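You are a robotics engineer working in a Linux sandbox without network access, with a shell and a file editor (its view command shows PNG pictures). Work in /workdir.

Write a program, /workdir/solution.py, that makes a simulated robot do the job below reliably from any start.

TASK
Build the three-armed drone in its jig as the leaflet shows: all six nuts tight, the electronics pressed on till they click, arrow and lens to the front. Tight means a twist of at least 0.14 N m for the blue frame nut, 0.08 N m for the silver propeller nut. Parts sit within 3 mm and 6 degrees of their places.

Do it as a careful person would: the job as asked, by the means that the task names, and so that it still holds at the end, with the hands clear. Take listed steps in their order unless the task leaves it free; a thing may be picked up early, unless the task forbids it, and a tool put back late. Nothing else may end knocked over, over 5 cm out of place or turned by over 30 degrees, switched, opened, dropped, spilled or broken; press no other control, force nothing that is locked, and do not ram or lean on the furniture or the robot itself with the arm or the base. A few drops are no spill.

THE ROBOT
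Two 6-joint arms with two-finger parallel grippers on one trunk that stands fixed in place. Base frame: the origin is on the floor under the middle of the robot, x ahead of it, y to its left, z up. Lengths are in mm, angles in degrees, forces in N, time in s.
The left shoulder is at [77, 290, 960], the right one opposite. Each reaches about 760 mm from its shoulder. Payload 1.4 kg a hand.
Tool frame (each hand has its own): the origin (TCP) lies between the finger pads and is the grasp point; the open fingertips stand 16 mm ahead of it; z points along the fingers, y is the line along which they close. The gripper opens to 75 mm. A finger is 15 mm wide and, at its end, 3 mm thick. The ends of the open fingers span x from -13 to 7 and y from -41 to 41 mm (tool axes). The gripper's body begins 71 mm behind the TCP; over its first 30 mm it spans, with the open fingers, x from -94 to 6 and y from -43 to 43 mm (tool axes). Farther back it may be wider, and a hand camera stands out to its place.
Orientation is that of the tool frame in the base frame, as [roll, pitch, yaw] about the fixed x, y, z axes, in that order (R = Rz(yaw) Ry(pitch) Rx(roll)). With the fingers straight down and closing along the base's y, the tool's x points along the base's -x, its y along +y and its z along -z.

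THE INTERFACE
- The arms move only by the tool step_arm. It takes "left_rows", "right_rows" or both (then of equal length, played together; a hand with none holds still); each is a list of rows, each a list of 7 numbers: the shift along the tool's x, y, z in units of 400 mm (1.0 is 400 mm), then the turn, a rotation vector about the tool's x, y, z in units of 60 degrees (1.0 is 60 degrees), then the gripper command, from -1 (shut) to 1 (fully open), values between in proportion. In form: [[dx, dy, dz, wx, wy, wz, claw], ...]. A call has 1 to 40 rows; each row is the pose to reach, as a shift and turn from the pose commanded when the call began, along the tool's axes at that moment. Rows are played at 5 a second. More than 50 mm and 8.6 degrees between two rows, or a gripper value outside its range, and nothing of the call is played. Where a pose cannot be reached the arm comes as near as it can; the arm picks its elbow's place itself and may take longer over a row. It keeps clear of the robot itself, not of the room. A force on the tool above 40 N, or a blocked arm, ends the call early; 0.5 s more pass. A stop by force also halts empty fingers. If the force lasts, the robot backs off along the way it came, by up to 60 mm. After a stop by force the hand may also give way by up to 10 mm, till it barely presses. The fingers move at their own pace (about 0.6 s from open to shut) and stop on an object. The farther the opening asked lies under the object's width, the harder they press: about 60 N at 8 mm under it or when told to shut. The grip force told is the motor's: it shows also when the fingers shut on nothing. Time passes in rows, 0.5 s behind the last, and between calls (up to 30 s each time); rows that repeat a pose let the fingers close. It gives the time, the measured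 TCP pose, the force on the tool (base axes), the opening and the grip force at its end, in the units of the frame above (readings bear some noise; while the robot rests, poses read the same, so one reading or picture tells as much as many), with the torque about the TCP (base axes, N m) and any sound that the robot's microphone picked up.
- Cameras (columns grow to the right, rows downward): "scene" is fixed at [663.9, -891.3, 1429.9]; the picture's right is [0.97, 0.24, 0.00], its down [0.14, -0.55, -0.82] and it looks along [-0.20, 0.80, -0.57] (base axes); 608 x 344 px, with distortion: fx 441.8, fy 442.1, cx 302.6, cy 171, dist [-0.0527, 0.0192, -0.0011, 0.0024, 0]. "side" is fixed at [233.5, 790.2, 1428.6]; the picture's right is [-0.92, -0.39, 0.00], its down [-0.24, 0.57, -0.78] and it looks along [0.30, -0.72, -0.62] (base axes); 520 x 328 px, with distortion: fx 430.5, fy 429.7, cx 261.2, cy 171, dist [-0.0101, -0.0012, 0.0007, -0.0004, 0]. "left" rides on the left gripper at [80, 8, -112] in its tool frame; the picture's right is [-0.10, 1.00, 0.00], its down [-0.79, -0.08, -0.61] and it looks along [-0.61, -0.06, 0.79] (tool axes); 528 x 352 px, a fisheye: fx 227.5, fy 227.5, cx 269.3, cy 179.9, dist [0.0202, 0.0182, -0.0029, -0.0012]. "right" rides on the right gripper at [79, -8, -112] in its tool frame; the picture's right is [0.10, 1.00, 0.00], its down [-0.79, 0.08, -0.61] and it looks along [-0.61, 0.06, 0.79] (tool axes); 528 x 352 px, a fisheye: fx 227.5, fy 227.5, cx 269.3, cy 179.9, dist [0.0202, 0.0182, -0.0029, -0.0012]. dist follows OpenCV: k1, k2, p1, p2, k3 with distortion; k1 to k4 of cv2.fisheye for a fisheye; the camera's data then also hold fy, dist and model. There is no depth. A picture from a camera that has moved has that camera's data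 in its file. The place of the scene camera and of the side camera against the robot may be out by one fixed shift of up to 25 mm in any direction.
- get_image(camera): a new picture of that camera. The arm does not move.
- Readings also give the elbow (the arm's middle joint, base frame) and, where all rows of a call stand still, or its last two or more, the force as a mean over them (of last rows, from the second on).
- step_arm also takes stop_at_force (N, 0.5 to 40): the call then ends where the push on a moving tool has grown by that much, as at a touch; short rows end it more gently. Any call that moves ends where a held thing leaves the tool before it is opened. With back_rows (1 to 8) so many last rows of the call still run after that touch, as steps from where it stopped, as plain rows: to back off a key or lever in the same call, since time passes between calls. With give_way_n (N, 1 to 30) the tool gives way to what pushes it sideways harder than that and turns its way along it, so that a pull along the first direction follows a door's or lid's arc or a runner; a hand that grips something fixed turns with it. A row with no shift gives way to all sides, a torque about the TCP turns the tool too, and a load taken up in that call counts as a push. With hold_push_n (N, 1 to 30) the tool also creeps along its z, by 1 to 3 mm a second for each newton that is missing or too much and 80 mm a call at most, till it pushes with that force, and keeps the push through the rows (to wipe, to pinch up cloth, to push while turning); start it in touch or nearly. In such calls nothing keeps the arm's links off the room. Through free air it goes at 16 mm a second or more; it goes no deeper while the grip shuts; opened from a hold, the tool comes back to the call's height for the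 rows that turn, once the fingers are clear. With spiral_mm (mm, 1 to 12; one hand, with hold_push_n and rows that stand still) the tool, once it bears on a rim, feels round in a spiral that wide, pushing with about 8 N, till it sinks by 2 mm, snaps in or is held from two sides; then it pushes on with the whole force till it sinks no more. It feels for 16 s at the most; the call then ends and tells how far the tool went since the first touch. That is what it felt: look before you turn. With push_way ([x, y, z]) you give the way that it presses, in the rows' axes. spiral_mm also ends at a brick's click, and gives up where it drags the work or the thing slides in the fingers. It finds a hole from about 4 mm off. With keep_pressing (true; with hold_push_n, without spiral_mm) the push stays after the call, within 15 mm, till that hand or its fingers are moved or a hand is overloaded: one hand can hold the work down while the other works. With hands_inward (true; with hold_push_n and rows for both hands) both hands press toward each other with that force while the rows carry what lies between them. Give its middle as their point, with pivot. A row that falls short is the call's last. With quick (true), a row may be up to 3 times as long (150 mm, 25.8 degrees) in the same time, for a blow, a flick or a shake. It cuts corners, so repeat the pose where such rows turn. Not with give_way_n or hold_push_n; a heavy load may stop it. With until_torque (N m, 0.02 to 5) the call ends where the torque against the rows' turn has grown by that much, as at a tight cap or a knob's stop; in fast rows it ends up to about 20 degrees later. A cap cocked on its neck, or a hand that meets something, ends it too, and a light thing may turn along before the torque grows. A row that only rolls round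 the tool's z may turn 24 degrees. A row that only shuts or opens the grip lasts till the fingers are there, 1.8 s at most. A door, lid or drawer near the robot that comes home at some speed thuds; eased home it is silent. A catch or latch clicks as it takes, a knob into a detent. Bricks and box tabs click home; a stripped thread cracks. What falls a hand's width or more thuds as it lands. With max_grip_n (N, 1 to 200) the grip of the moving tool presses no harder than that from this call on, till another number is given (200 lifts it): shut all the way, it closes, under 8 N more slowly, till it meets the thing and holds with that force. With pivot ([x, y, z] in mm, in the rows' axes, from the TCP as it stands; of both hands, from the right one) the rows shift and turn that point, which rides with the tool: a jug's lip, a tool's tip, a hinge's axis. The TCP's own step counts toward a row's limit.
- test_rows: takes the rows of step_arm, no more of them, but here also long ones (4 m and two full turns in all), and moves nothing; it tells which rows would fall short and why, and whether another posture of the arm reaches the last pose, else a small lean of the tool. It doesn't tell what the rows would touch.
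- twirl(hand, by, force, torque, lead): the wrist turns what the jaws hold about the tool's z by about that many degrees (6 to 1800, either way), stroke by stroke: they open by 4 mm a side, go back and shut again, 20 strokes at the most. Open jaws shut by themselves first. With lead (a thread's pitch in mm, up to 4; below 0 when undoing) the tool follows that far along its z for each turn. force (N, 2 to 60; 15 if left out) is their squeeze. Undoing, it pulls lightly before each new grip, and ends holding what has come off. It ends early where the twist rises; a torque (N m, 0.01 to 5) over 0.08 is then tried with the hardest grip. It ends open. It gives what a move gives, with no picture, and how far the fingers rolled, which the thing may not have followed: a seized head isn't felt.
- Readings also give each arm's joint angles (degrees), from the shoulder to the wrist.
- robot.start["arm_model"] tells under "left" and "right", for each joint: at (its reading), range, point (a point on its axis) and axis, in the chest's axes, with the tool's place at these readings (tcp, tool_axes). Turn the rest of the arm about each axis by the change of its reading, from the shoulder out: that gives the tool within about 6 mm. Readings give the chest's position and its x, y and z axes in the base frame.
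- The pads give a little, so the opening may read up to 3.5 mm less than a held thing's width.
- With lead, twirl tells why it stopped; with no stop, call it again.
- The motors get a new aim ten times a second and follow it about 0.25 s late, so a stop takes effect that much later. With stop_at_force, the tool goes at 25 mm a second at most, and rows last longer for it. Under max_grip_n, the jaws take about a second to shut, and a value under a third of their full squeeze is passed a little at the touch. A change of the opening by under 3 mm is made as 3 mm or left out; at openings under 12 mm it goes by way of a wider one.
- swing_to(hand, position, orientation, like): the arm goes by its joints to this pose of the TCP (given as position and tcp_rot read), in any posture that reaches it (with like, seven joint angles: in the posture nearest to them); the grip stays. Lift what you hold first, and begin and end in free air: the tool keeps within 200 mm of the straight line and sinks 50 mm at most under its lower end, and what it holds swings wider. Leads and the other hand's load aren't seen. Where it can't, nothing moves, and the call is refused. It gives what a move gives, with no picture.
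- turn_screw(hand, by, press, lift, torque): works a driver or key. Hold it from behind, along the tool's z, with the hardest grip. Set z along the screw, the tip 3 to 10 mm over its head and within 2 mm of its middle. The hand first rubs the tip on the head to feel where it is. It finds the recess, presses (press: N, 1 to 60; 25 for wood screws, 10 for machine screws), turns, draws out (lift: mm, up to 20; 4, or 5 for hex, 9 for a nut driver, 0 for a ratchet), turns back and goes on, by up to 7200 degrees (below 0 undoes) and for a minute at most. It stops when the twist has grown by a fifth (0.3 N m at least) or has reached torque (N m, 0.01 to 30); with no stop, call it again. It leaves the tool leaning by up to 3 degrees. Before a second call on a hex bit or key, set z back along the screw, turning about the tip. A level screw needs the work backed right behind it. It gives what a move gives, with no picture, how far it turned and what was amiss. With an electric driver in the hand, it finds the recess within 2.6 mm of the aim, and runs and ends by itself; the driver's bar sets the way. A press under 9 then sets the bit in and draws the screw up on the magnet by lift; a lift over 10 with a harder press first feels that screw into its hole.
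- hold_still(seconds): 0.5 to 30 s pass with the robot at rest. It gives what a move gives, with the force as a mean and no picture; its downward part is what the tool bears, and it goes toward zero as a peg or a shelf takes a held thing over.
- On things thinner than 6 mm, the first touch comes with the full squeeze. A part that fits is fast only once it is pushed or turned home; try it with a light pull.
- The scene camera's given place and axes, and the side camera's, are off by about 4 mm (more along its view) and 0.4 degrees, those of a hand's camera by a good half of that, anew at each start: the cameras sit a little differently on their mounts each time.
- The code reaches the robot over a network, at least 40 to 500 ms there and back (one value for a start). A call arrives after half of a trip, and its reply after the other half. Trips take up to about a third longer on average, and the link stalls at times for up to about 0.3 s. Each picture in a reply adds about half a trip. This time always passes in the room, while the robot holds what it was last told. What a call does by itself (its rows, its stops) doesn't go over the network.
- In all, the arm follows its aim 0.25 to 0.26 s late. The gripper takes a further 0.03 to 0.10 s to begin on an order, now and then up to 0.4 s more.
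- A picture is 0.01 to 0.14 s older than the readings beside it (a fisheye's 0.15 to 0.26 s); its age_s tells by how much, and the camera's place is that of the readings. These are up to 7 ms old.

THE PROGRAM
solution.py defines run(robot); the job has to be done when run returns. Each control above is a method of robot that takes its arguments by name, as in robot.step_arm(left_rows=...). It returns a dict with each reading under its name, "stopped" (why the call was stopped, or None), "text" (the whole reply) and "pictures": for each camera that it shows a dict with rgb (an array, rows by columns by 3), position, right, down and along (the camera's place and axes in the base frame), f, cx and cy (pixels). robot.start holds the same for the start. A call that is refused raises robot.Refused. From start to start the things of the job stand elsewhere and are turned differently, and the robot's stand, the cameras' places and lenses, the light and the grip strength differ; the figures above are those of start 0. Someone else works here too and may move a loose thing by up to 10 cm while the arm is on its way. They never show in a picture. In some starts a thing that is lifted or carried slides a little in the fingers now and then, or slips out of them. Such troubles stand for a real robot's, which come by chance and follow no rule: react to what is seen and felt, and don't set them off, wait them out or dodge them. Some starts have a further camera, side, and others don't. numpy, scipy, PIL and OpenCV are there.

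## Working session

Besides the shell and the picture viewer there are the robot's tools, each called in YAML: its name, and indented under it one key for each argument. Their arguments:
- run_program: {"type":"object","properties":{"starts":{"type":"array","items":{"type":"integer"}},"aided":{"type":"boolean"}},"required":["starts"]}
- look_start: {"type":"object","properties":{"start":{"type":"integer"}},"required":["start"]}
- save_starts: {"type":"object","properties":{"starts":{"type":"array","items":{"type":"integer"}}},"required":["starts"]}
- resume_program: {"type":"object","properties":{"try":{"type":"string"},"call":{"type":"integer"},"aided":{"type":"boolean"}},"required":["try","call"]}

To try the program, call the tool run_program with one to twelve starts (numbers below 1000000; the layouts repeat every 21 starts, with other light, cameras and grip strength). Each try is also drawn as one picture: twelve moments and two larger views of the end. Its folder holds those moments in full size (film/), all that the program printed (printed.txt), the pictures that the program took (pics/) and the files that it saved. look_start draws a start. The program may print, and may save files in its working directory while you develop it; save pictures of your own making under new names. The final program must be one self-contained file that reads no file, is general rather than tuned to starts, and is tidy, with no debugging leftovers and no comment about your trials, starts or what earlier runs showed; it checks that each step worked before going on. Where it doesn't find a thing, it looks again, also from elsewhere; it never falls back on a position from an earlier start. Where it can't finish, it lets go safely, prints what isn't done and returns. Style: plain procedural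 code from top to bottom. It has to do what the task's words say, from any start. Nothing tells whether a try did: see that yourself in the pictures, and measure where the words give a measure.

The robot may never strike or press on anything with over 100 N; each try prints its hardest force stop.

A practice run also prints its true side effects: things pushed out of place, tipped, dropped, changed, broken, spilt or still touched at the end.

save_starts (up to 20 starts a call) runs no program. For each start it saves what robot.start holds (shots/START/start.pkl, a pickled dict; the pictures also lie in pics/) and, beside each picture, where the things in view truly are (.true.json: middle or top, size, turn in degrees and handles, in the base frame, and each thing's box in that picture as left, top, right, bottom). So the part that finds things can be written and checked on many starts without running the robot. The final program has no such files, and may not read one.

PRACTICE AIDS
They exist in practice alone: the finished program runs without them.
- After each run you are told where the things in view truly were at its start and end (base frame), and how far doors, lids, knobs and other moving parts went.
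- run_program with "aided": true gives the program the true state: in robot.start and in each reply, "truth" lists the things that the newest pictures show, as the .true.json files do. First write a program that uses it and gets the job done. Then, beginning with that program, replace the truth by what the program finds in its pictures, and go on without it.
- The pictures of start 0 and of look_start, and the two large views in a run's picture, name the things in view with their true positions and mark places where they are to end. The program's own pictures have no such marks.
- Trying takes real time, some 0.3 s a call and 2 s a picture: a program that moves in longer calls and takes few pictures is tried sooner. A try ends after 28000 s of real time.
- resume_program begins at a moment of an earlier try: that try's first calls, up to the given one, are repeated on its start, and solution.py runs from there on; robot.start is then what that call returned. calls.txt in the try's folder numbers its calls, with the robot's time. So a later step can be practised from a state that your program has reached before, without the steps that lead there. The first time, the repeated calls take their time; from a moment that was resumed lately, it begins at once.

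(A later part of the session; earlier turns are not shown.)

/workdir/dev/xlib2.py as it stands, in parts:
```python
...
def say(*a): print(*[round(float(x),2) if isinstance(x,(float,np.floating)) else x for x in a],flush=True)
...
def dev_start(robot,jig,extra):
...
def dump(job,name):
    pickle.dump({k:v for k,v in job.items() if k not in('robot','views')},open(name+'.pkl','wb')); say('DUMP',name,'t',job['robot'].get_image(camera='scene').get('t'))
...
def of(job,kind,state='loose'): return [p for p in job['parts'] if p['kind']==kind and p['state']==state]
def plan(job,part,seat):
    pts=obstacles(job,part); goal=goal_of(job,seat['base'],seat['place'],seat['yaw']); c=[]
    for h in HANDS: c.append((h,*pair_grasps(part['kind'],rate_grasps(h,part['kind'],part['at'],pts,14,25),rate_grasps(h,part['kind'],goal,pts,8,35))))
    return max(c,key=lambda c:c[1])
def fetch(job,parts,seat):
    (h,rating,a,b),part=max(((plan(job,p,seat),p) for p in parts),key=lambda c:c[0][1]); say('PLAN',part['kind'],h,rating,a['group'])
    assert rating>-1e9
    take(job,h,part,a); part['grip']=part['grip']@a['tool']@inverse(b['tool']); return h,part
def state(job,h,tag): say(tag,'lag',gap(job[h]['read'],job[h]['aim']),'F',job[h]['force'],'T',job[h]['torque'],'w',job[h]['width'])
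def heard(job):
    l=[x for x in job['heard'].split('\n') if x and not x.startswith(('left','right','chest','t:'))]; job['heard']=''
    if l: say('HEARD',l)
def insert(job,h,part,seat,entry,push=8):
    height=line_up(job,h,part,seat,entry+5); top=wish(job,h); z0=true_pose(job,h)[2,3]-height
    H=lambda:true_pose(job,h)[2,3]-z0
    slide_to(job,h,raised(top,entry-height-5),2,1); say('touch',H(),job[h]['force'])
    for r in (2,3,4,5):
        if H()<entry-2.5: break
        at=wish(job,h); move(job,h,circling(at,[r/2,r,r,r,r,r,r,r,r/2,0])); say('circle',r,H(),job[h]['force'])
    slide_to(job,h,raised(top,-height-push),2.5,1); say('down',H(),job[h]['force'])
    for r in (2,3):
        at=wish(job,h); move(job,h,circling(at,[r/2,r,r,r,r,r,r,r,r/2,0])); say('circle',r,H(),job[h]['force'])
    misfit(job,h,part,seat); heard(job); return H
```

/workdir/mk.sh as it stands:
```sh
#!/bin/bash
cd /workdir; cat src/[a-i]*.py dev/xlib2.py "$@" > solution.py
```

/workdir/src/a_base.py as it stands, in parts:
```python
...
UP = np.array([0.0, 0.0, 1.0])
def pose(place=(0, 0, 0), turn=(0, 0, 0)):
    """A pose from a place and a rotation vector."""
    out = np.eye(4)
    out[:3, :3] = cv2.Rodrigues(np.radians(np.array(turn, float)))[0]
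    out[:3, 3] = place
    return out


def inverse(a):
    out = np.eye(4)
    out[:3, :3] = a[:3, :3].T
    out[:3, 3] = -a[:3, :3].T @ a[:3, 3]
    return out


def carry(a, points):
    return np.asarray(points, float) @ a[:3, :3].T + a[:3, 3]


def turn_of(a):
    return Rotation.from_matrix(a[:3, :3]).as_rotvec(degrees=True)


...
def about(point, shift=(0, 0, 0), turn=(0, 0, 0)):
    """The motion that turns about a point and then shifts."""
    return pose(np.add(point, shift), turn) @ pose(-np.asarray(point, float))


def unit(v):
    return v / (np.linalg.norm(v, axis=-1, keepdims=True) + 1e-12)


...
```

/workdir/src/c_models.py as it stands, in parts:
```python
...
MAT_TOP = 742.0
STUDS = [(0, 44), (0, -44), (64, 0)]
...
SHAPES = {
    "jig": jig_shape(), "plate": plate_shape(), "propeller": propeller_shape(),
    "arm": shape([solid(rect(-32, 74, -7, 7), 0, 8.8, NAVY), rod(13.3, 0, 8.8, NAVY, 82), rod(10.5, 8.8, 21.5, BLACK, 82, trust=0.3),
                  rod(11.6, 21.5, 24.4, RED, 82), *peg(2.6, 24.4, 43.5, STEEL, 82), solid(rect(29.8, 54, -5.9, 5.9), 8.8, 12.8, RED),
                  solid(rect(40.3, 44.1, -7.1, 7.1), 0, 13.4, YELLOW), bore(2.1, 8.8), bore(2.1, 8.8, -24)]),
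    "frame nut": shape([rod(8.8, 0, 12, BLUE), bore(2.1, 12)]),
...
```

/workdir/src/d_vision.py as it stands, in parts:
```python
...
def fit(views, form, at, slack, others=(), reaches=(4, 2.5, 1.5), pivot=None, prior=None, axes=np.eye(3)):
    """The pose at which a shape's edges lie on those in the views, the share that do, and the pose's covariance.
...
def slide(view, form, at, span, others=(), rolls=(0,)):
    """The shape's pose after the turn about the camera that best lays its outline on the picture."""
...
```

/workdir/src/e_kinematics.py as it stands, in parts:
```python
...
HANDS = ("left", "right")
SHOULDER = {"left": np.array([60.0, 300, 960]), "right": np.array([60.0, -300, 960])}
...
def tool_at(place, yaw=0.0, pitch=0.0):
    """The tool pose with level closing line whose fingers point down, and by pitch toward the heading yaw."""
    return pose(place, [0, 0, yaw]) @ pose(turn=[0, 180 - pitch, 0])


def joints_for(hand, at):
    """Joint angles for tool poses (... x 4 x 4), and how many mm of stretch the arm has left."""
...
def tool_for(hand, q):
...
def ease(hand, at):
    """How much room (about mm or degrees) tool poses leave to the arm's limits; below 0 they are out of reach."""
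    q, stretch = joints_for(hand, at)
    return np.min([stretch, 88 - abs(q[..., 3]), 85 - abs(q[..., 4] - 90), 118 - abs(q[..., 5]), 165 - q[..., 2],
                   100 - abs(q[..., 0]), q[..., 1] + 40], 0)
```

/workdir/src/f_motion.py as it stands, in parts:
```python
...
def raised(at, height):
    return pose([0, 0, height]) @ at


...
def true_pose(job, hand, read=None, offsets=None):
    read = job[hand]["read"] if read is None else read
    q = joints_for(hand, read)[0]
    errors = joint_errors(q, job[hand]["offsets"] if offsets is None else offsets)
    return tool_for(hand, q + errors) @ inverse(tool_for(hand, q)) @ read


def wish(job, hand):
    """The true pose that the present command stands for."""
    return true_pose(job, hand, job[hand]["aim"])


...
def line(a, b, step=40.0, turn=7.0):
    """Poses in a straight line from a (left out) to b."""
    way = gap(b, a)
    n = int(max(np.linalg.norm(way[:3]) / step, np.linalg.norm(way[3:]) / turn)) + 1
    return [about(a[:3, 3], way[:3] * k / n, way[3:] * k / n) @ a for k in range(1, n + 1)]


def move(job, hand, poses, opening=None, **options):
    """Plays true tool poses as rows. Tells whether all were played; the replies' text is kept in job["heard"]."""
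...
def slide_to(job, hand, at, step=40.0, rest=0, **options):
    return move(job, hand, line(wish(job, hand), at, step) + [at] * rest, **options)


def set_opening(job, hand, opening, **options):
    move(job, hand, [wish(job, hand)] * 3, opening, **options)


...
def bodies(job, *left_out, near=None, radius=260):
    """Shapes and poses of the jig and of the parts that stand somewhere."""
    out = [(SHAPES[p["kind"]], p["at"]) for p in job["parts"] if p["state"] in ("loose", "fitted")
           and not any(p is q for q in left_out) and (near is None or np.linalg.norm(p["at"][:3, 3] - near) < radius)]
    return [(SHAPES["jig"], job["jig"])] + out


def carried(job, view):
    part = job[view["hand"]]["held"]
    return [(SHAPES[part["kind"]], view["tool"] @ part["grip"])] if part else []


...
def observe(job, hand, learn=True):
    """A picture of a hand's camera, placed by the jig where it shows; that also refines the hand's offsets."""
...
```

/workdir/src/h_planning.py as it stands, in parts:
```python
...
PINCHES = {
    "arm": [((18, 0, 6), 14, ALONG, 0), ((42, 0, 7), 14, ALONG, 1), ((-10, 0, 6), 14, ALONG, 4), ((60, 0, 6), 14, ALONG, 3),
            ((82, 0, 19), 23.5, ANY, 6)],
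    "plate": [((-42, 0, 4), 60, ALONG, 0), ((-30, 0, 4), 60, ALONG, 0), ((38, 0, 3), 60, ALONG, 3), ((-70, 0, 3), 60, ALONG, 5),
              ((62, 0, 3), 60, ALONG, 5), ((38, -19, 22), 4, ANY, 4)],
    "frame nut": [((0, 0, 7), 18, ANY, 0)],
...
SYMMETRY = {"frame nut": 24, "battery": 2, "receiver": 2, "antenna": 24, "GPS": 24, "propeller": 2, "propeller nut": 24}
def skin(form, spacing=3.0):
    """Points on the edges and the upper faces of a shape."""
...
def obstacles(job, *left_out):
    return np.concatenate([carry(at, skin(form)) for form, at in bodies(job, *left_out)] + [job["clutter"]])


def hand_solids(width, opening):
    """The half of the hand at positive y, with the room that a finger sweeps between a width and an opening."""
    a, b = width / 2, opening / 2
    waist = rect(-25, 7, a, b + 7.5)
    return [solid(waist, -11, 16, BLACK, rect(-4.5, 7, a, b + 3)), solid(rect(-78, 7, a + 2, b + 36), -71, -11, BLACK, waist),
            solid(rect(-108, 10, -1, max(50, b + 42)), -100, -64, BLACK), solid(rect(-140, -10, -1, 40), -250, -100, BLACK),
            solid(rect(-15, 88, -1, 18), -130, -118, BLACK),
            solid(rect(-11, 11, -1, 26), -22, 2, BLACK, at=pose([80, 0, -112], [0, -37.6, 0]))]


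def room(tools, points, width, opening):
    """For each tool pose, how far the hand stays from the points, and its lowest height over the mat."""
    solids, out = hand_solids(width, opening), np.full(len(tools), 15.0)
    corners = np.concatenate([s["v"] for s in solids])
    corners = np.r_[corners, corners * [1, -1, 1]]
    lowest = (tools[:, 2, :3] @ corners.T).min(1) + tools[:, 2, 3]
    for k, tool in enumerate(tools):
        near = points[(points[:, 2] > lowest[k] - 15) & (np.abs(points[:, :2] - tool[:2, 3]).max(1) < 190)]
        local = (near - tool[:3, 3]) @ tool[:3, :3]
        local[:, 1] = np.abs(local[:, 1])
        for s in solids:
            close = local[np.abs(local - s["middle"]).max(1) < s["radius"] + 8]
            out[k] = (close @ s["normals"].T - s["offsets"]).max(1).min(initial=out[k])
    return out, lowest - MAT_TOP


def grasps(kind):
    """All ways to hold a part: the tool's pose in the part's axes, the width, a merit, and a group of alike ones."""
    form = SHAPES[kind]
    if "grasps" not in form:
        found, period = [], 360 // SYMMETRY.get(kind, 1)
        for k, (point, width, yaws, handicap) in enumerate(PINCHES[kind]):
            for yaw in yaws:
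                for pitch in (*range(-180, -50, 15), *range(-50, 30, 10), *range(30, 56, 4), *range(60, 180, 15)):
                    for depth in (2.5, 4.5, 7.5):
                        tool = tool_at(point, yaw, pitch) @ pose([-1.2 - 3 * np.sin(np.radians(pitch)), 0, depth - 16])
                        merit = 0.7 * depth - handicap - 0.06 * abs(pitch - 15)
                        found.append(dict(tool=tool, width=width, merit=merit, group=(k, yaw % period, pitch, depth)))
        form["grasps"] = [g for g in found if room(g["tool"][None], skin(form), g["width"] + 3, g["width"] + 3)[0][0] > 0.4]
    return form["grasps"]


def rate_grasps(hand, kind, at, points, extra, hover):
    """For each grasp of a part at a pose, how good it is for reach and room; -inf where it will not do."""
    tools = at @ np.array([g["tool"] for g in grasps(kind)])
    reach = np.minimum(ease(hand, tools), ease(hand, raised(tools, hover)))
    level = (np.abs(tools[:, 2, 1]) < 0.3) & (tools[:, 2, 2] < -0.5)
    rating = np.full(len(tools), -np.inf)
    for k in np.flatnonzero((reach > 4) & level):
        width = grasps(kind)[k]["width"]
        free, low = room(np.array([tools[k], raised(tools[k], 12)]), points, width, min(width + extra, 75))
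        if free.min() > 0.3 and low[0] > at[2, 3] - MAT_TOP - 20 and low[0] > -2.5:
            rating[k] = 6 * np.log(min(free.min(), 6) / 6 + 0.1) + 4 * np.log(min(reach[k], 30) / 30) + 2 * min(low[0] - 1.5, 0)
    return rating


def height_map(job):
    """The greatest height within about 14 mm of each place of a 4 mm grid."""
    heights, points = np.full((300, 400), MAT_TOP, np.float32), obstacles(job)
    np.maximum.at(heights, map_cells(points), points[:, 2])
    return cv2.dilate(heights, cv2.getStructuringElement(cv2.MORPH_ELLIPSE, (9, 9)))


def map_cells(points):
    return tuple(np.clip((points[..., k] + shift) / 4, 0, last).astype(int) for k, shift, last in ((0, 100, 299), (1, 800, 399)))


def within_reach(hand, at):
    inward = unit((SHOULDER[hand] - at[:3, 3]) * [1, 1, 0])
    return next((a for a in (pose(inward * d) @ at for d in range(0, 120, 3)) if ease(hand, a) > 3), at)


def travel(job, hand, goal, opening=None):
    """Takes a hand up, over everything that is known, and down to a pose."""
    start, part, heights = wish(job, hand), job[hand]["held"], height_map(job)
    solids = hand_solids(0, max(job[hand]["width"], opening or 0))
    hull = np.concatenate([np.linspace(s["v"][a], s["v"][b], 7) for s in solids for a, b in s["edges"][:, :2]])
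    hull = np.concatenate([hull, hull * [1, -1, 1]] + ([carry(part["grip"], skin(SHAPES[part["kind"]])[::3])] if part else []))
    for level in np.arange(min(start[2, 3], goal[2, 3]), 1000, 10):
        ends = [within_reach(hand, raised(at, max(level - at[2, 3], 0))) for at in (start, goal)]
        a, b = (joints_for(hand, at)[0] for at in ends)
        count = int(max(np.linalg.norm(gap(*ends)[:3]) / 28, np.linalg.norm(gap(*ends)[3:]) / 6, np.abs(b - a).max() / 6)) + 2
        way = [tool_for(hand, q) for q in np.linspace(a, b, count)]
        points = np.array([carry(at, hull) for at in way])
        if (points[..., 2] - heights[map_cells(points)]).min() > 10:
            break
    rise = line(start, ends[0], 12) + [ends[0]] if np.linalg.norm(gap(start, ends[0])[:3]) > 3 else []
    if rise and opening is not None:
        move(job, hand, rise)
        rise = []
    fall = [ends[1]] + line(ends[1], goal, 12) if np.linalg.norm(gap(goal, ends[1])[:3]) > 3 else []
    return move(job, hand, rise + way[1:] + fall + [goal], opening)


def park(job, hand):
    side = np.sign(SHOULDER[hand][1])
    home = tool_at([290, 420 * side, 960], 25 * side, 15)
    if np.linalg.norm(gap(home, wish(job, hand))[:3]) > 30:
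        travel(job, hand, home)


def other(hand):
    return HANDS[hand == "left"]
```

View /tmp/a.png

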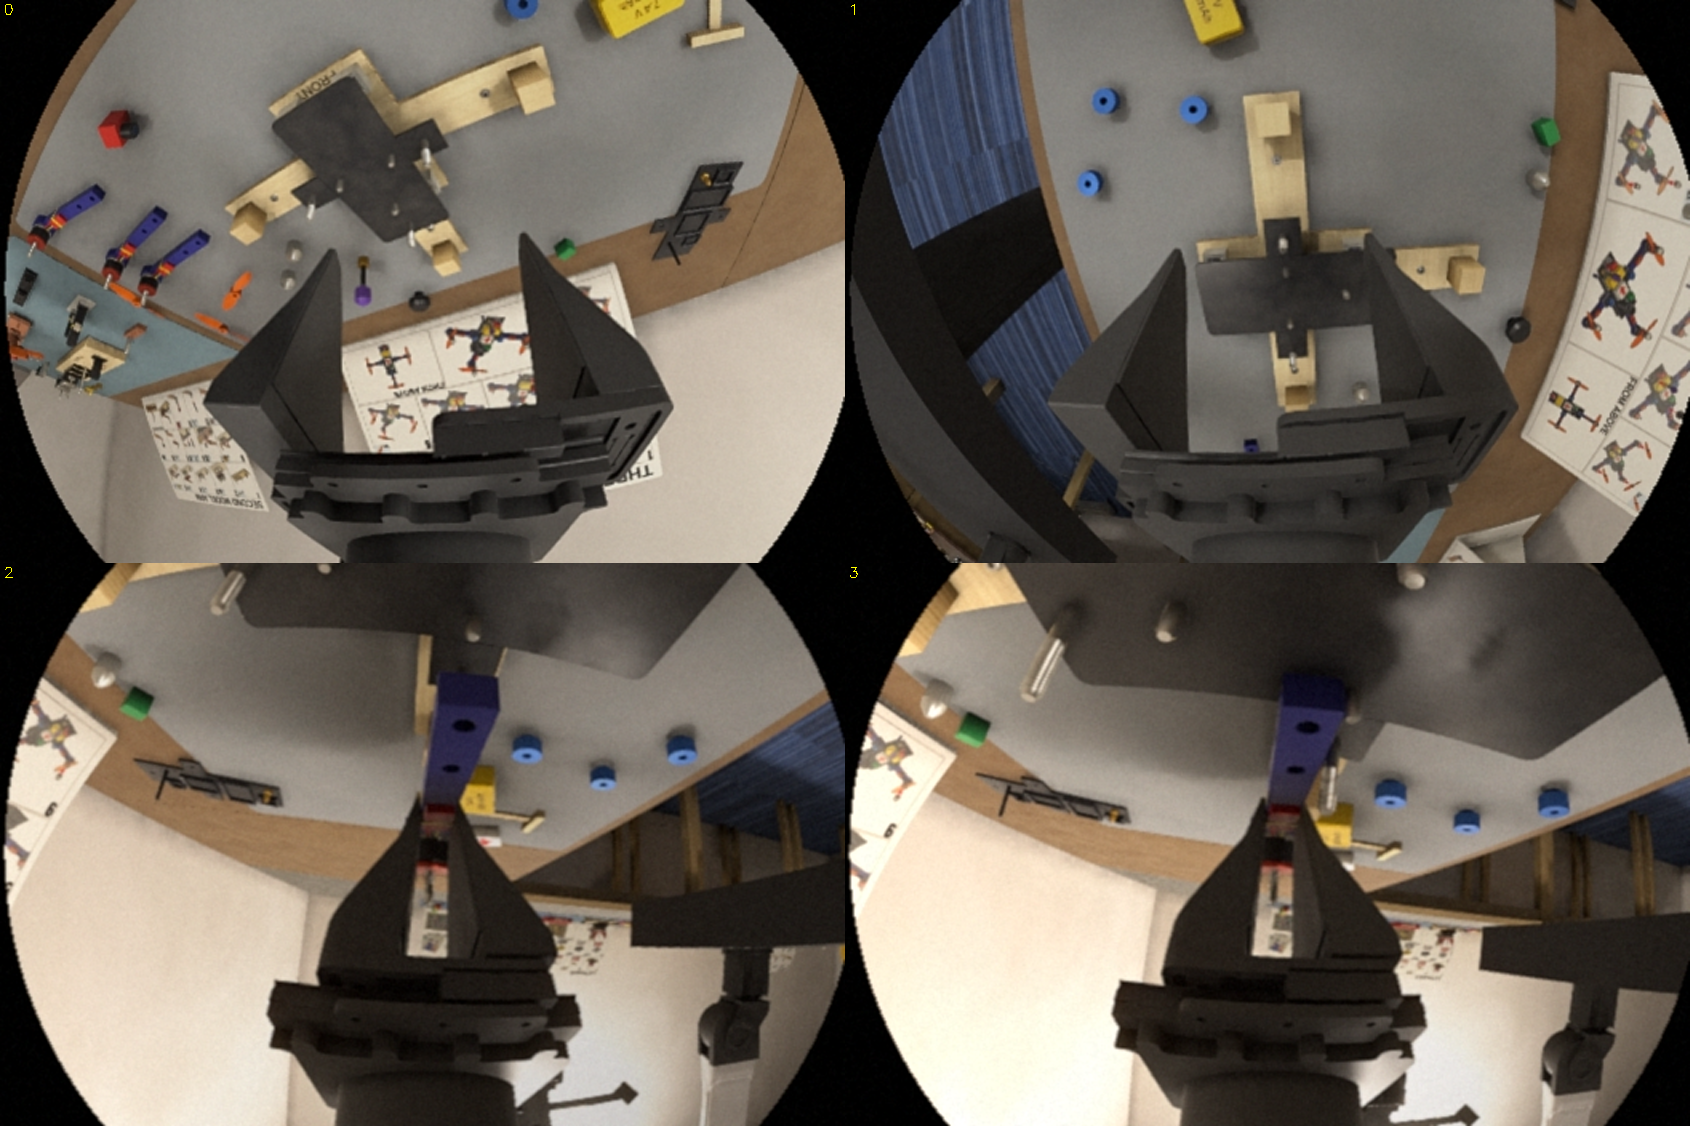

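```bash
cd /workdir && python3 - <<'E'
import re
s=open('src/h_planning.py').read()
a=s.index('def grasps(kind):'); b=s.index('def height_map(job):')
s=s[:a]+'''def grasps(kind):
    """All ways to hold a part: the tool's pose in the part's axes, the width, a merit, and a number shared by alike ones."""
    form = SHAPES[kind]
    if "grasps" not in form:
        found, groups, period = [], {}, 360 // SYMMETRY.get(kind, 1)
        for k, (point, width, yaws, handicap) in enumerate(PINCHES[kind]):
            for yaw in yaws:
                for pitch in (*range(-180, -50, 15), *range(-50, 30, 10), *range(28, 60, 3), *range(60, 180, 15)):
                    for depth in (2.5, 4.5, 7.5):
                        tool = tool_at(point, yaw, pitch) @ pose([-1.2 - 3 * np.sin(np.radians(pitch)), 0, depth - 16])
                        name = (k, yaw % period, pitch, depth)
                        found.append(dict(tool=tool, width=width, merit=0.7 * depth - handicap - 0.12 * abs(pitch - 5), name=name,
                                          group=groups.setdefault(name, len(groups))))
        form.update(grasps=found, fits={}, **{key: np.array([g[key] for g in found]) for key in ("tool", "merit", "group")})
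    return form["grasps"]


def reach_rating(hand, tools, hover, least):
    """From 0 down, how near to the arm's limits tool poses are; -inf where they are beyond them or lie too flat."""
    reach = np.minimum(ease(hand, tools), ease(hand, raised(tools, hover)))
    usable = (reach > least) & (np.abs(tools[..., 2, 1]) < 0.3) & (tools[..., 2, 2] < -0.5)
    return np.where(usable, 4 * np.log(np.clip(reach, 1, 30) / 30), -np.inf)


def room_rating(kind, grasp, at, points, extra):
    """From 0 down, how much room a grasp of a part at a pose has, with the fingers extra mm wider; -inf with none."""
    form, width, tool = SHAPES[kind], grasp["width"], at @ grasp["tool"]
    if grasp["group"] not in form["fits"]:
        form["fits"][grasp["group"]] = room(grasp["tool"][None], skin(form), width + 3, width + 3)[0][0] > 0.4
    if not form["fits"][grasp["group"]]:
        return -np.inf
    free, low = room(np.array([tool, raised(tool, 12)]), points, width, min(width + extra, 75))
    if free.min() < 0.3 or low[0] < min(carry(at, form["a"])[:, 2].min() - MAT_TOP, 0):
        return -np.inf
    return 6 * np.log(min(free.min(), 6) / 6.6 + 0.6 / 6.6) + 2 * min(low[0] - 1.5, 0)


def best_carry(hand, kind, start, goal, points, exact=True, floor=-60.0):
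    """The best alike grasps to take a part at one pose and to put it at another: (rating, taking, putting) or None."""
    every, form, best = grasps(kind), SHAPES[kind], None
    reach = [reach_rating(hand, start @ form["tool"], 0, 3), reach_rating(hand, goal @ form["tool"], 25, 8 if exact else 3)]
    hopes = np.full((3, form["group"].max() + 1), -np.inf)
    for row, values in zip(hopes, (*reach, form["merit"])):
        np.maximum.at(row, form["group"], values)
    for group in np.argsort(-hopes.sum(0)):
        if hopes[:, group].sum() <= floor:
            break
        rating, chosen = hopes[:, group].sum(), []
        for side, (at, extra) in enumerate(((start, 12), (goal, 7))):
            top, members = (floor - rating + hopes[side, group], None), np.flatnonzero(form["group"] == group)
            for k in members[np.argsort(-reach[side][members], kind="stable")]:
                if reach[side][k] > top[0]:
                    value = reach[side][k] + room_rating(kind, every[k], at, points, extra)
                    top = (value, every[k]) if value > top[0] else top
            if top[1] is None:
                break
            rating += top[0] - hopes[side, group]
            chosen.append(top[1])
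        if len(chosen) == 2:
            floor, best = rating, (rating, *chosen)
    return best


'''+s[b:]
s=s.replace('''def within_reach(hand, at):
    inward = unit((SHOULDER[hand] - at[:3, 3]) * [1, 1, 0])
    return next((a for a in (pose(inward * d) @ at for d in range(0, 120, 3)) if ease(hand, a) > 3), at)
''','''def above(hand, at, height):
    """A pose raised, and drawn toward the shoulder where it would else stretch the arm more."""
    least = min(joints_for(hand, at)[1], 14) - 0.1
    ways = np.array([pose(d * unit((SHOULDER[hand] - at[:3, 3]) * [1, 1, 0]) + height * UP) for d in range(0, 150, 2)]) @ at
    return ways[np.argmax(joints_for(hand, ways)[1] > least)]
''').replace("within_reach(hand, raised(at, max(level - at[2, 3], 0)))","above(hand, at, max(level - at[2, 3], 0))")
s=s.replace('''    for k, tool in enumerate(tools):
        near = points[(points[:, 2] > lowest[k] - 15) & (np.abs(points[:, :2] - tool[:2, 3]).max(1) < 190)]
        local = (near - tool[:3, 3]) @ tool[:3, :3]
        local[:, 1] = np.abs(local[:, 1])
        for s in solids:
            close = local[np.abs(local - s["middle"]).max(1) < s["radius"] + 8]
            out[k] = (close @ s["normals"].T - s["offsets"]).max(1).min(initial=out[k])
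''','''    for k, tool in enumerate(tools):
        x, y, z = local = tool[:3, :3].T @ points.T - (tool[:3, 3] @ tool[:3, :3])[:, None]
        local[1] = np.abs(y)
        local = local[:, (z < 23) & (y < opening / 2 + 22 - 0.5 * z) & (np.abs(x) < 30 - 1.2 * z)]
        for s in solids:
            out[k] = (s["normals"] @ local - s["offsets"][:, None]).max(0).min(initial=out[k])
''')
s=s.replace('''def hand_solids(width, opening):''','''@functools.lru_cache(maxsize=None)
def hand_solids(width, opening):''').replace("hand_solids(0, max(job[hand][\"width\"], opening or 0))","hand_solids(0, round(max(job[hand][\"width\"], opening or 0)))")
open('src/h_planning.py','w').write(s)
s=open('src/a_base.py').read()
open('src/a_base.py','w').write("import functools\n\n"+s)
E
cat > /tmp/t.py <<'E'
exec(open('dev/ld.py').read()); exec(open('dev/xlib2.py').read())
job=pickle.load(open('dev/cal0.pkl','rb'))
for (x,y),yaw in zip(STUDS,(90,-90,0)):
  for p in of(job,'arm'):
    pts=obstacles(job,p); t=time.time()
    r=[best_carry(h,'arm',p['at'],job['jig']@pose([x,y,30],[0,0,yaw]),pts) for h in HANDS]
    say(yaw,len(pts),[(round(a[0],1),a[1]['name']) if a else None for a in r],time.time()-t)
for kind,place in (('frame nut',(64,0,41.5)),('frame nut',(0,44,41.5)),('propeller nut',(146,0,62)),('plate',(0,0,39)),('propeller',(146,0,54)),('GPS',(38,-19,68)),('battery',(-42,0,42)),('controller',(2,0,42)),('camera',(-76,6,42)),('receiver',(38,15,42))):
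  for p in of(job,kind):
    pts=obstacles(job,p); t=time.time()
    r=[best_carry(h,kind,p['at'],job['jig']@pose(place),pts) for h in HANDS]
    say(kind,p['at'][:3,3],[(round(a[0],1),a[1]['name']) if a else None for a in r],time.time()-t)
E
python3 /tmp/t.py
```

```text
90 11987 [None, None] 0.09
90 11987 [None, (np.float64(-10.1), (1, 0, 37, 4.5))] 0.02
90 11987 [None, (np.float64(-10.8), (1, 0, 37, 4.5))] 0.02
-90 11987 [(np.float64(-5.0), (0, 0, 46, 2.5)), (np.float64(1.4), (1, 180, 10, 4.5))] 0.04
-90 11987 [(np.float64(-3.7), (1, 0, 52, 4.5)), (np.float64(1.4), (1, 180, 10, 4.5))] 0.03
-90 11987 [(np.float64(-7.9), (0, 0, 52, 2.5)), (np.float64(1.4), (1, 180, 10, 4.5))] 0.03
0 11987 [(np.float64(-5.1), (0, 0, 46, 2.5)), (np.float64(-7.1), (4, 30, 46, 7.5))] 0.04
0 11987 [(np.float64(-3.7), (1, 0, 52, 4.5)), (np.float64(-5.8), (4, 30, 46, 7.5))] 0.02
0 11987 [(np.float64(-8.0), (0, 0, 52, 2.5)), (np.float64(-5.8), (4, 30, 46, 7.5))] 0.03
frame nut [425. 155. 742.] [(np.float64(-0.7), (0, 0, 28, 4.5)), (np.float64(-1.1), (0, 0, 31, 4.5))] 0.15
frame nut [338. 118. 742.] [(np.float64(-0.7), (0, 0, 28, 4.5)), (np.float64(-1.1), (0, 0, 31, 4.5))] 0.1
frame nut [363. 173. 742.] [(np.float64(-0.7), (0, 0, 28, 4.5)), (np.float64(-1.1), (0, 0, 31, 4.5))] 0.1
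frame nut [425. 155. 742.] [(np.float64(2.6), (0, 0, 10, 4.5)), (np.float64(-0.8), (0, 0, 28, 4.5))] 0.06
frame nut [338. 118. 742.] [(np.float64(2.6), (0, 0, 10, 4.5)), (np.float64(-0.7), (0, 0, 28, 4.5))] 0.07
frame nut [363. 173. 742.] [(np.float64(2.6), (0, 0, 10, 4.5)), (np.float64(-0.7), (0, 0, 28, 4.5))] 0.05
propeller nut [536.  -98.  741.6] [(np.float64(-2.8), (0, 0, 43, 2.5)), (np.float64(-3.2), (0, 0, 49, 4.5))] 0.14
propeller nut [ 568.  -138.   741.6] [(np.float64(-3.3), (0, 0, 55, 4.5)), (np.float64(-3.2), (0, 0, 49, 4.5))] 0.07
propeller nut [678.   97.  741.6] [(np.float64(-3.1), (0, 0, 46, 4.5)), None] 0.03
plate [717.76 295.19 742.  ] [(np.float64(-5.1), (5, 15, 58, 7.5)), None] 0.16
propeller [ 556. -216.  742.] [None, None] 0.02
propeller [ 608. -314.  742.] [None, (np.float64(-14.6), (0, 0, 46, 2.5))] 0.01
propeller [ 489. -362.  740.] [None, None] 0.01
GPS [687.1 -40.7 742. ] [None, (np.float64(-3.6), (0, 0, 49, 7.5))] 0.13
battery [443. 225. 742.] [(np.float64(4.6), (0, 90, 10, 7.5)), (np.float64(-3.4), (1, 0, 55, 7.5))] 0.05
controller [410. 349. 742.] [(np.float64(3.3), (0, 270, 10, 7.5)), None] 0.02
camera [ 345.04 -108.65  741.7 ] [(np.float64(4.6), (0, 0, 10, 7.5)), None] 0.01
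receiver [687.9 138.6 742. ] [(np.float64(0.3), (0, 0, 46, 7.5)), None] 0.02
```

```bash
cd /workdir && python3 - <<'E'
s=open('src/h_planning.py').read()
s=s.replace('''    lowest = (tools[:, 2, :3] @ corners.T).min(1) + tools[:, 2, 3]
''','''    lowest = (tools[:, 2, :3] @ corners.T - 4 * (corners[:, 2] < -50)).min(1) + tools[:, 2, 3]
''')
open('src/h_planning.py','w').write(s)
E
cat > src/i_handling.py <<'E'

# ---------------------------------------------------------------- taking and putting parts

LEAD_IN = np.array([0.7, 0.5, -1.0, 0.5, 0.5, 0.7])


def goal_of(job, seat):
    return (job["jig"] if seat["base"] is None else seat["base"]["at"]) @ pose(seat["place"], [0, 0, seat["yaw"]])


def refit(job, part, views, slack, span=0):
    """Corrects a standing part's pose from views. Tells what share of its edges is where it should be."""
    form, others = SHAPES[part["kind"]], bodies(job, part, near=part["at"][:3, 3]) + carried(job, views[-1])
    start = slide(views[-1], form, part["at"], span, others) if span else part["at"]
    at, share, _ = fit(views, form, start, slack, others, (5, 3, 2, 1.5) if span else (3, 2, 1.5),
                       carry(part["at"], form["middle"].mean(0)), part["at"])
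    if share > 0.4:
        part["at"] = at
    return share


def refit_held(job, view, part):
    form, at = SHAPES[part["kind"]], view["tool"] @ part["grip"]
    found, share, _ = fit([view], form, at, [0.5, 0.3, 0.5, 0.5, 1, 0.5], bodies(job, near=at[:3, 3]), (4, 3, 2, 1.5),
                          carry(view["tool"], [1, 0, 11]), view["tool"] @ part["taken"], view["tool"][:3, :3])
    part["grip"] = inverse(view["tool"]) @ found
    say("    held", gap(part["grip"], part["taken"]), share)  #DBG
    return share


def descend(job, hand, at, height=16.0, lead=0.0, **options):
    """Comes down slowly onto a pose; with a lead, each joint turns the same way at the end, whatever its friction."""
    way = line(above(hand, at, height), at, 2.5)
    for k, share in enumerate(lead * np.clip(1 - np.arange(len(way)) / 5, 0, 1)):
        way[k] = tool_for(hand, joints_for(hand, way[k])[0] + share * LEAD_IN)
    return move(job, hand, line(wish(job, hand), way[0], 12) + way + [at], **options)


def take(job, hand, part, grasp):
    width, arm = grasp["width"], job[hand]
    park(job, other(hand))
    travel(job, hand, above(hand, part["at"] @ grasp["tool"], 45), min(width + 14, 75))
    share = refit(job, part, [observe(job, hand)], [6, 6, 1.5, 1, 1, 5], 14)
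    say("take", part["kind"], hand, grasp["name"], share, gap(part["at"], np.eye(4)))  #DBG
    trim = np.array([0, 0, -2.5])
    for attempt, height in enumerate((14, 0, 0, 0)):
        descend(job, hand, pose(trim) @ above(hand, part["at"] @ grasp["tool"], height))
        view = observe(job, hand)
        share = refit(job, part, [view], [2, 2, 0.5, 0.5, 0.5, 2])
        miss = gap(above(hand, part["at"] @ grasp["tool"], height), view["tool"])
        say("  miss", miss, share, view["anchored"])  #DBG
        if height == 0 and (np.abs(miss[:3] @ view["tool"][:3, :3]) < np.array([1.3, 2.2, 1.2]) + 0.3 * attempt).all():
            break
        trim = trim + 0.6 * miss[:3]
    seen = inverse(view["tool"]) @ part["at"] @ grasp["tool"]
    set_opening(job, hand, 0, max_grip_n=200)
    grip = pose(seen[:3, 3] * [1, 0, 1], turn_of(seen) * [0, 1, 0]) @ inverse(grasp["tool"])
    part.update(state="held", grip=grip, taken=grip)
    arm["held"] = part
    say("  width", arm["width"])  #DBG
    slide_to(job, hand, above(hand, wish(job, hand), 25), 5)
    return True


def misfit(job, hand, part, seat):
    """Shift and turn that would bring the held part to its seat, as the hand's camera shows both."""
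    view = observe(job, hand)
    if seat["base"] is not None:
        share = refit(job, seat["base"], [view], [0.3, 0.3, 0.2, 0.2, 0.2, 0.3])
        say("    base", share, gap(inverse(job["jig"]) @ seat["base"]["at"], np.eye(4)))  #DBG
    refit_held(job, view, part)
    at, goal = view["tool"] @ part["grip"], goal_of(job, seat)
    miss = gap(goal, at)
    if SYMMETRY.get(part["kind"], 1) > 2:
        miss[3:] = np.degrees(np.cross(at[:3, 2], goal[:3, 2]))
    say("  misfit", miss, view["anchored"])  #DBG
    return miss, at[:3, 3], unit(at[:3, 3] - view["at"][:3, 3])


def line_up(job, hand, part, seat):
    """Holds the part right over its seat, a little higher than where it can touch."""
    height = seat["entry"] + 5
    at = raised(goal_of(job, seat) @ inverse(part["grip"]), height - 2.5)
    travel(job, hand, above(hand, at, 22))
    for gain in (1.0, 0.7, 0.5):
        descend(job, hand, at, 20, 1)
        miss, place, _ = misfit(job, hand, part, seat)
        miss[2] += height
        at = about(place, gain * miss[:3], gain * miss[3:]) @ wish(job, hand)
        if np.linalg.norm(miss[:2]) < 1.5 and np.abs(miss[2:]).max() < 1.5:
            break
    return raised(at, -height)


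def circling(at, radii):
    return [pose([r * np.cos(0.9 * k), r * np.sin(0.9 * k), 0]) @ at for k, r in enumerate(radii)]


def let_go(job, hand, part, state):
    arm = job[hand]
    part.update(state=state, at=true_pose(job, hand) @ part["grip"])
    set_opening(job, hand, min(arm["width"] + 8, 75))
    arm["held"] = None
    slide_to(job, hand, above(hand, true_pose(job, hand), 35), 5)
E
python3 - <<'E'
s=open('/workdir/dev/xlib2.py').read()
a=s.index('def plan(job'); b=s.index('def state(')
s=s[:a]+'''def fetch(job,parts,seat):
    c=[]
    for p in parts:
        pts=obstacles(job,p)
        for h in HANDS:
            r=best_carry(h,p['kind'],p['at'],goal_of(job,seat),pts)
            if r: c.append((r,h,p))
    (rating,a,b),h,part=max(c,key=lambda c:c[0][0]); say('PLAN',part['kind'],h,rating,a['name'])
    take(job,h,part,a); part['grip']=part['taken']=part['grip']@a['tool']@inverse(b['tool']); return h,part
'''+s[b:s.index('def insert(')]+'''def insert(job,h,part,seat,push=4):
    home=line_up(job,h,part,seat); entry=seat['entry']
    for attempt in range(6):
        descend(job,h,raised(home,entry-6),28,1)
        miss,place,ray=misfit(job,h,part,seat); z0=true_pose(job,h)[2,3]+miss[2]; H=lambda:true_pose(job,h)[2,3]-z0
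        say('touch',H(),job[h]['force'])
        for r in (2.5,4):
            if H()<entry-3: break
            at=wish(job,h); move(job,h,circling(at,[r/2]+[r]*7+[r/2,0,0])); say('circle',r,H(),job[h]['force'],gap(job[h]['read'],job[h]['aim']))
        if H()<entry-3: break
        home=about(place,0.7*miss[:3]*[1,1,0])@home
    else: say('NOT IN'); return None
    slide_to(job,h,raised(home,-push),2.5,1); say('down',H(),job[h]['force'])
    for r in (2,3):
        if H()<1.5: break
        at=wish(job,h); move(job,h,circling(at,[r/2]+[r]*7+[r/2,0,0])); say('circle',r,H(),job[h]['force'])
    misfit(job,h,part,seat); heard(job); return H
'''
open('/workdir/dev/xlib2.py','w').write(s)
E
cat > dev/x8.py <<'E'
def run(robot):
    job=dev_start(robot,pose([476,26,742]),[('receiver',pose([687.9,138.6,742])),('GPS',pose([687.1,-40.7,742])),('antenna',pose([594.4,-56.3,742]))])
    dump(job,'cal')
    for (x,y),yaw in list(zip(STUDS,(90,-90,0))):
        seat=dict(base=None,place=(x,y,30),yaw=yaw,entry=23.5)
        h,part=fetch(job,of(job,'arm'),seat)
        if not insert(job,h,part,seat): return
        let_go(job,h,part,'fitted'); part['at']=goal_of(job,seat)
        say(refit(job,part,[observe(job,h)],[2,2,2,2,2,2]),gap(part['at'],goal_of(job,seat)))
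        dump(job,'arm%d'%yaw)
    seat=dict(base=None,place=(0,0,39),yaw=0,entry=14.5)
    h,part=fetch(job,of(job,'plate'),seat)
    if not insert(job,h,part,seat): return
    let_go(job,h,part,'fitted'); part['at']=goal_of(job,seat)
    say(refit(job,part,[observe(job,h)],[2,2,2,2,2,2]),gap(part['at'],goal_of(job,seat)))
    dump(job,'plate')
E
./mk.sh dev/x8.py
```

```text
(no output)
```

run_program:
  starts: [0]
  aided: true

```text
start 0: the program ran to its end; ended at 236 s after 125 calls; force stops 0; side effects: none; picture: runs/013_start0/film.png
truly, at the start (base frame, mm): motor arm middle [349.0, -254.0, 764.0], turned -105.0 degrees; orange propeller middle [556.0, -216.0, 746.0], turned 111.0 degrees; motor arm middle [423.0, -230.0, 764.0], turned -88.0 degrees; orange propeller middle [608.0, -314.0, 746.0], turned -2.0 degrees; motor arm middle [469.0, -222.0, 764.0], turned -90.0 degrees; orange propeller middle [489.0, -362.0, 744.0], turned -12.0 degrees; upper frame plate middle [711.0, 297.0, 760.0], turned -105.0 degrees; blue frame nut middle [425.0, 155.0, 748.0], turned -6.0 degrees; blue frame nut middle [338.0, 118.0, 748.0], turned -95.0 degrees; blue frame nut middle [363.0, 173.0, 748.0], turned -94.0 degrees; silver propeller nut middle [536.0, -98.0, 751.0], turned -99.0 degrees; silver propeller nut middle [568.0, -138.0, 751.0], turned 36.0 degrees; silver propeller nut middle [678.0, 97.0, 751.0], turned 160.0 degrees; flight controller middle [410.0, 349.0, 749.0], turned 18.0 degrees; flight battery middle [443.0, 225.0, 751.0], turned -77.0 degrees; nose camera middle [348.0, -105.0, 752.0], turned 141.0 degrees
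truly, at the end (base frame, mm): motor arm middle [475.0, -51.0, 795.0], turned -91.0 degrees; orange propeller middle [556.0, -216.0, 746.0], turned 111.0 degrees; motor arm middle [408.0, -132.0, 764.0], turned -57.0 degrees; orange propeller middle [608.0, -314.0, 746.0], turned -2.0 degrees; motor arm middle [571.0, 24.0, 795.0], turned -2.0 degrees; orange propeller middle [489.0, -362.0, 744.0], turned -12.0 degrees; upper frame plate middle [466.0, 25.0, 800.0], turned -90.0 degrees; blue frame nut middle [425.0, 155.0, 748.0], turned -6.0 degrees; blue frame nut middle [338.0, 118.0, 748.0], turned -95.0 degrees; blue frame nut middle [363.0, 173.0, 748.0], turned -94.0 degrees; silver propeller nut middle [536.0, -98.0, 751.0], turned -99.0 degrees; silver propeller nut middle [568.0, -138.0, 751.0], turned 36.0 degrees; silver propeller nut middle [678.0, 97.0, 751.0], turned 160.0 degrees; flight controller middle [410.0, 349.0, 749.0], turned 18.0 degrees; flight battery middle [443.0, 225.0, 751.0], turned -77.0 degrees; nose camera middle [348.0, -105.0, 752.0], turned 141.0 degrees
ld [-0.21 -0.62 -1.41 -0.11  0.81 -1.13] 0.68
  misfit [  1.3   -0.63 -31.52   1.04  -0.53  -1.06] True
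    held [-0.23 -0.48 -1.28 -0.09  0.73 -1.01] 0.7
  misfit [  1.15   0.85 -26.34  -0.17  -0.04  -0.04] True
    held [-0.22 -0.55 -1.34 -0.04  0.77 -1.08] 0.68
  misfit [ -0.55   0.8  -28.81  -0.06  -0.02  -0.08] True
    held [-0.28 -0.52 -1.34 -0.06  0.78 -1.05] 0.69
  misfit [ -3.14  -2.06 -26.75  -0.43   0.94  -0.21] True
touch 26.75 [ 0.2 -0.1  1.1]
circle 2.5 27.1 [1.3 1.  1.6] [ 3.87  3.76 10.79  1.09 -1.12  0.29]
circle 4 27.2 [0.3 0.8 2.7] [ 3.57  3.76 10.89  1.2  -1.06  0.24]
    held [-0.46 -0.49 -1.67 -0.09  1.06 -1.03] 0.7
  misfit [ -0.71  -0.8  -26.63  -0.23   0.81   0.17] True
touch 26.63 [0.2 0.8 2.1]
circle 2.5 27.29 [2.8 0.7 2.5] [ 4.24  2.91 11.22  1.04 -1.08  0.05]
circle 4 27.09 [ 0.8 -0.3  2. ] [ 3.94  3.11 11.02  1.1  -1.05  0.02]
    held [-0.61 -0.42 -1.95 -0.13  1.27 -0.97] 0.69
  misfit [ -1.3   -1.3  -26.54  -0.74   0.79   0.18] True
touch 26.54 [-0.6 -0.3  2.7]
circle 2.5 26.22 [ 0.2 -0.2  2.9] [ 2.9   3.4  10.1   1.02 -0.69  0.19]
circle 4 27.6 [0.5 1.  1.9] [ 4.2   4.3  11.5   1.43 -1.16  0.24]
    held [-0.72 -0.39 -2.15 -0.14  1.39 -0.86] 0.67
  misfit [  1.03   2.88 -21.19   0.23  -0.06   0.29] True
touch 21.19 [0.7 0.3 0.1]
circle 2.5 16.29 [ 1.5  0.5 -0.9] [-0.24  0.62 -0.4   0.15  0.08  0.04]
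down 3.27 [1.4 0.3 1.7]
circle 2 2.05 [1.5 0.6 1.3]
circle 3 1.65 [-0.2  0.2  1.5]
    held [-1.53 -0.24 -3.13 -0.3   2.1  -0.57] 0.68
  misfit [-1.1   1.26 -1.56 -0.67 -0.34  0.28] True
0.72 [ 0.48 -1.28  1.53 -1.34  0.47 -1.02]
DUMP arm0 t None
PLAN plate left -5.11 (5, 15, 58, 7.5)
take plate left (5, 15, 58, 7.5) 0.77 [717.41 297.01 739.19  -0.4    1.07 -15.27]
  miss [ 1.23 -0.86  1.58 -0.4  -0.37 -0.07] 0.6 False
  miss [-0.83 -0.84  0.21  0.01 -0.18  0.2 ] 0.53 False
  width 3.6
    held [-0.41  0.51  0.26 -0.55 -0.18  0.09] 0.48
  misfit [ -1.65  -1.56 -15.51  -1.56   0.67  -0.57] True
    held [-0.64  0.51  0.52 -0.61 -0.34  0.23] 0.48
  misfit [ -1.09  -1.5  -19.75  -0.1   -0.11   0.26] True
    held [-0.62  0.41  0.47 -0.38 -0.31 -0.05] 0.47
  misfit [  0.31   0.27 -20.38   0.31  -0.27   0.07] True
    held [-0.48  0.09  0.48 -0.05 -0.11 -0.22] 0.43
  misfit [-0.15 -0.48 -8.15  0.55 -0.41  0.53] True
touch 8.15 [ 0.6 -2.1 -0.3]
down 1.36 [-0.9  1.6  1.4]
    held [-0.59  0.06  0.57 -0.03 -0.09 -0.04] 0.45
  misfit [-1.64 -0.22 -1.87  0.58 -0.02  0.47] True
0.48 [ 0.34  0.9  -0.28  0.3  -0.06  1.83]
DUMP plate t None
```

```bash
cd /workdir && sed -n 9,75p runs/013_start0/printed.txt; ls runs/013_start0/pics | grep png | tr '\n' ' '
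```

```text
DUMP cal t None
PLAN arm right -10.1 (1, 0, 37, 4.5)
take arm right (1, 0, 37, 4.5) 0.77 [ 423.57 -199.02  741.9     1.59   -2.38  -88.41]
  miss [ 0.65  0.31  0.69 -0.58 -0.73  0.54] 0.77 False
  miss [-1.6  -1.49  0.68 -0.3  -0.81  0.05] 0.72 False
  miss [ 1.   -0.76 -1.25 -0.57 -1.38 -0.38] 0.66 False
  width 12.9
    held [-0.19  0.17 -0.35  0.39  0.6   0.43] 0.09
  misfit [  0.54   0.59 -28.42   0.77   0.12   0.46] True
    held [-0.14  0.94 -0.26  0.44  0.25  0.7 ] 0.07
  misfit [  2.24  -0.05 -18.02  -0.31  -0.19   0.27] True
touch 18.02 [1.8 1.6 0.9]
down -4.1 [ 0.   0.7 -0.1]
    held [-0.02 -0.01  0.35  0.01 -0.78 -0.09] 0.05
  misfit [-0.12 -1.59  4.35 -1.41  0.16 -0.54] True
HEARD ['stopped in row 15 (right hand): the held thing left the tool; the commanded pose is now the measured onet: 69.2']
0.08 [0. 0. 0. 0. 0. 0.]
DUMP arm90 t None
PLAN arm right 1.44 (1, 180, 10, 4.5)
take arm right (1, 180, 10, 4.5) 0.72 [ 358.24 -225.83  740.53   -0.95   -0.   -104.95]
  miss [-0.88  0.63  0.85 -0.2   0.16  0.06] 0.7 False
  miss [-1.63 -0.81 -0.17 -0.17  0.2   0.09] 0.63 False
  width 12.9
    held [-0.37  0.14 -0.39  0.3  -0.26  0.07] 0.7
  misfit [  1.2   -2.11 -31.9   -0.6    0.18   0.03] True
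    held [-0.29  0.38 -0.46  0.09 -0.19 -0.  ] 0.69
  misfit [  0.75  -0.15 -27.42   0.27  -0.25  -0.12] True
    held [-0.24  0.28 -0.56  0.07 -0.18  0.09] 0.65
  misfit [  0.21  -0.   -16.76  -0.04  -0.15   0.26] True
touch 16.76 [ 0.1  0.5 -0.2]
down 1.38 [1.4 1.3 4.4]
    held [-0.31  0.28 -0.7   0.12 -0.34  0.07] 0.66
  misfit [ 0.38  0.47 -1.53 -0.17 -0.08  0.12] True
0.78 [-0.24 -0.49  1.58  0.32  1.08 -0.59]
DUMP arm-90 t None
PLAN arm right -5.84 (4, 30, 46, 7.5)
take arm right (4, 30, 46, 7.5) 0.7 [ 470.   -190.5   741.28   -0.67    0.45  -89.74]
  miss [-0.46 -0.27  0.14  0.44 -0.16  0.29] 0.56 False
  miss [-0.09  0.69  0.25  0.1  -0.06  0.42] 0.51 False
  width 21.4
    held [-0.21 -0.62 -1.41 -0.11  0.81 -1.13] 0.68
  misfit [  1.3   -0.63 -31.52   1.04  -0.53  -1.06] True
    held [-0.23 -0.48 -1.28 -0.09  0.73 -1.01] 0.7
  misfit [  1.15   0.85 -26.34  -0.17  -0.04  -0.04] True
    held [-0.22 -0.55 -1.34 -0.04  0.77 -1.08] 0.68
  misfit [ -0.55   0.8  -28.81  -0.06  -0.02  -0.08] True
    held [-0.28 -0.52 -1.34 -0.06  0.78 -1.05] 0.69
  misfit [ -3.14  -2.06 -26.75  -0.43   0.94  -0.21] True
touch 26.75 [ 0.2 -0.1  1.1]
circle 2.5 27.1 [1.3 1.  1.6] [ 3.87  3.76 10.79  1.09 -1.12  0.29]
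circle 4 27.2 [0.3 0.8 2.7] [ 3.57  3.76 10.89  1.2  -1.06  0.24]
    held [-0.46 -0.49 -1.67 -0.09  1.06 -1.03] 0.7
  misfit [ -0.71  -0.8  -26.63  -0.23   0.81   0.17] True
touch 26.63 [0.2 0.8 2.1]
circle 2.5 27.29 [2.8 0.7 2.5] [ 4.24  2.91 11.22  1.04 -1.08  0.05]
circle 4 27.09 [ 0.8 -0.3  2. ] [ 3.94  3.11 11.02  1.1  -1.05  0.02]
    held [-0.61 -0.42 -1.95 -0.13  1.27 -0.97] 0.69
  misfit [ -1.3   -1.3  -26.54  -0.74   0.79   0.18] True
touch 26.54 [-0.6 -0.3  2.7]
circle 2.5 26.22 [ 0.2 -0.2  2.9] [ 2.9   3.4  10.1   1.02 -0.69  0.19]
circle 4 27.6 [0.5 1.  1.9] [ 4.2   4.3  11.5   1.43 -1.16  0.24]
    held [-0.72 -0.39 -2.15 -0.14  1.39 -0.86] 0.67
  misfit [  1.03   2.88 -21.19   0.23  -0.06   0.29] True
touch 21.19 [0.7 0.3 0.1]
circle 2.5 16.29 [ 1.5  0.5 -0.9] [-0.24  0.62 -0.4   0.15  0.08  0.04]
down 3.27 [1.4 0.3 1.7]
circle 2 2.05 [1.5 0.6 1.3]
000_left.png 000_right.png 000_scene.png 000_side.png 003_left.png 006_left.png 009_left.png 011_left.png 015_right.png 018_right.png 021_right.png 023_right.png 024_scene.png 026_right.png 029_right.png 031_right.png 034_right.png 041_right.png 043_right.png 046_right.png 049_right.png 050_scene.png 054_right.png 056_right.png 059_right.png 065_right.png 068_right.png 070_right.png 073_right.png 076_right.png 077_scene.png 081_right.png 083_right.png 085_right.png 092_right.png 094_right.png 097_right.png 099_right.png 104_right.png 109_right.png 114_right.png 120_right.png 123_right.png 124_scene.png 128_left.png 130_left.png 132_left.png 138_left.png 140_left.png 142_left.png 145_left.png 147_left.png 150_left.png 151_scene.png 
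```

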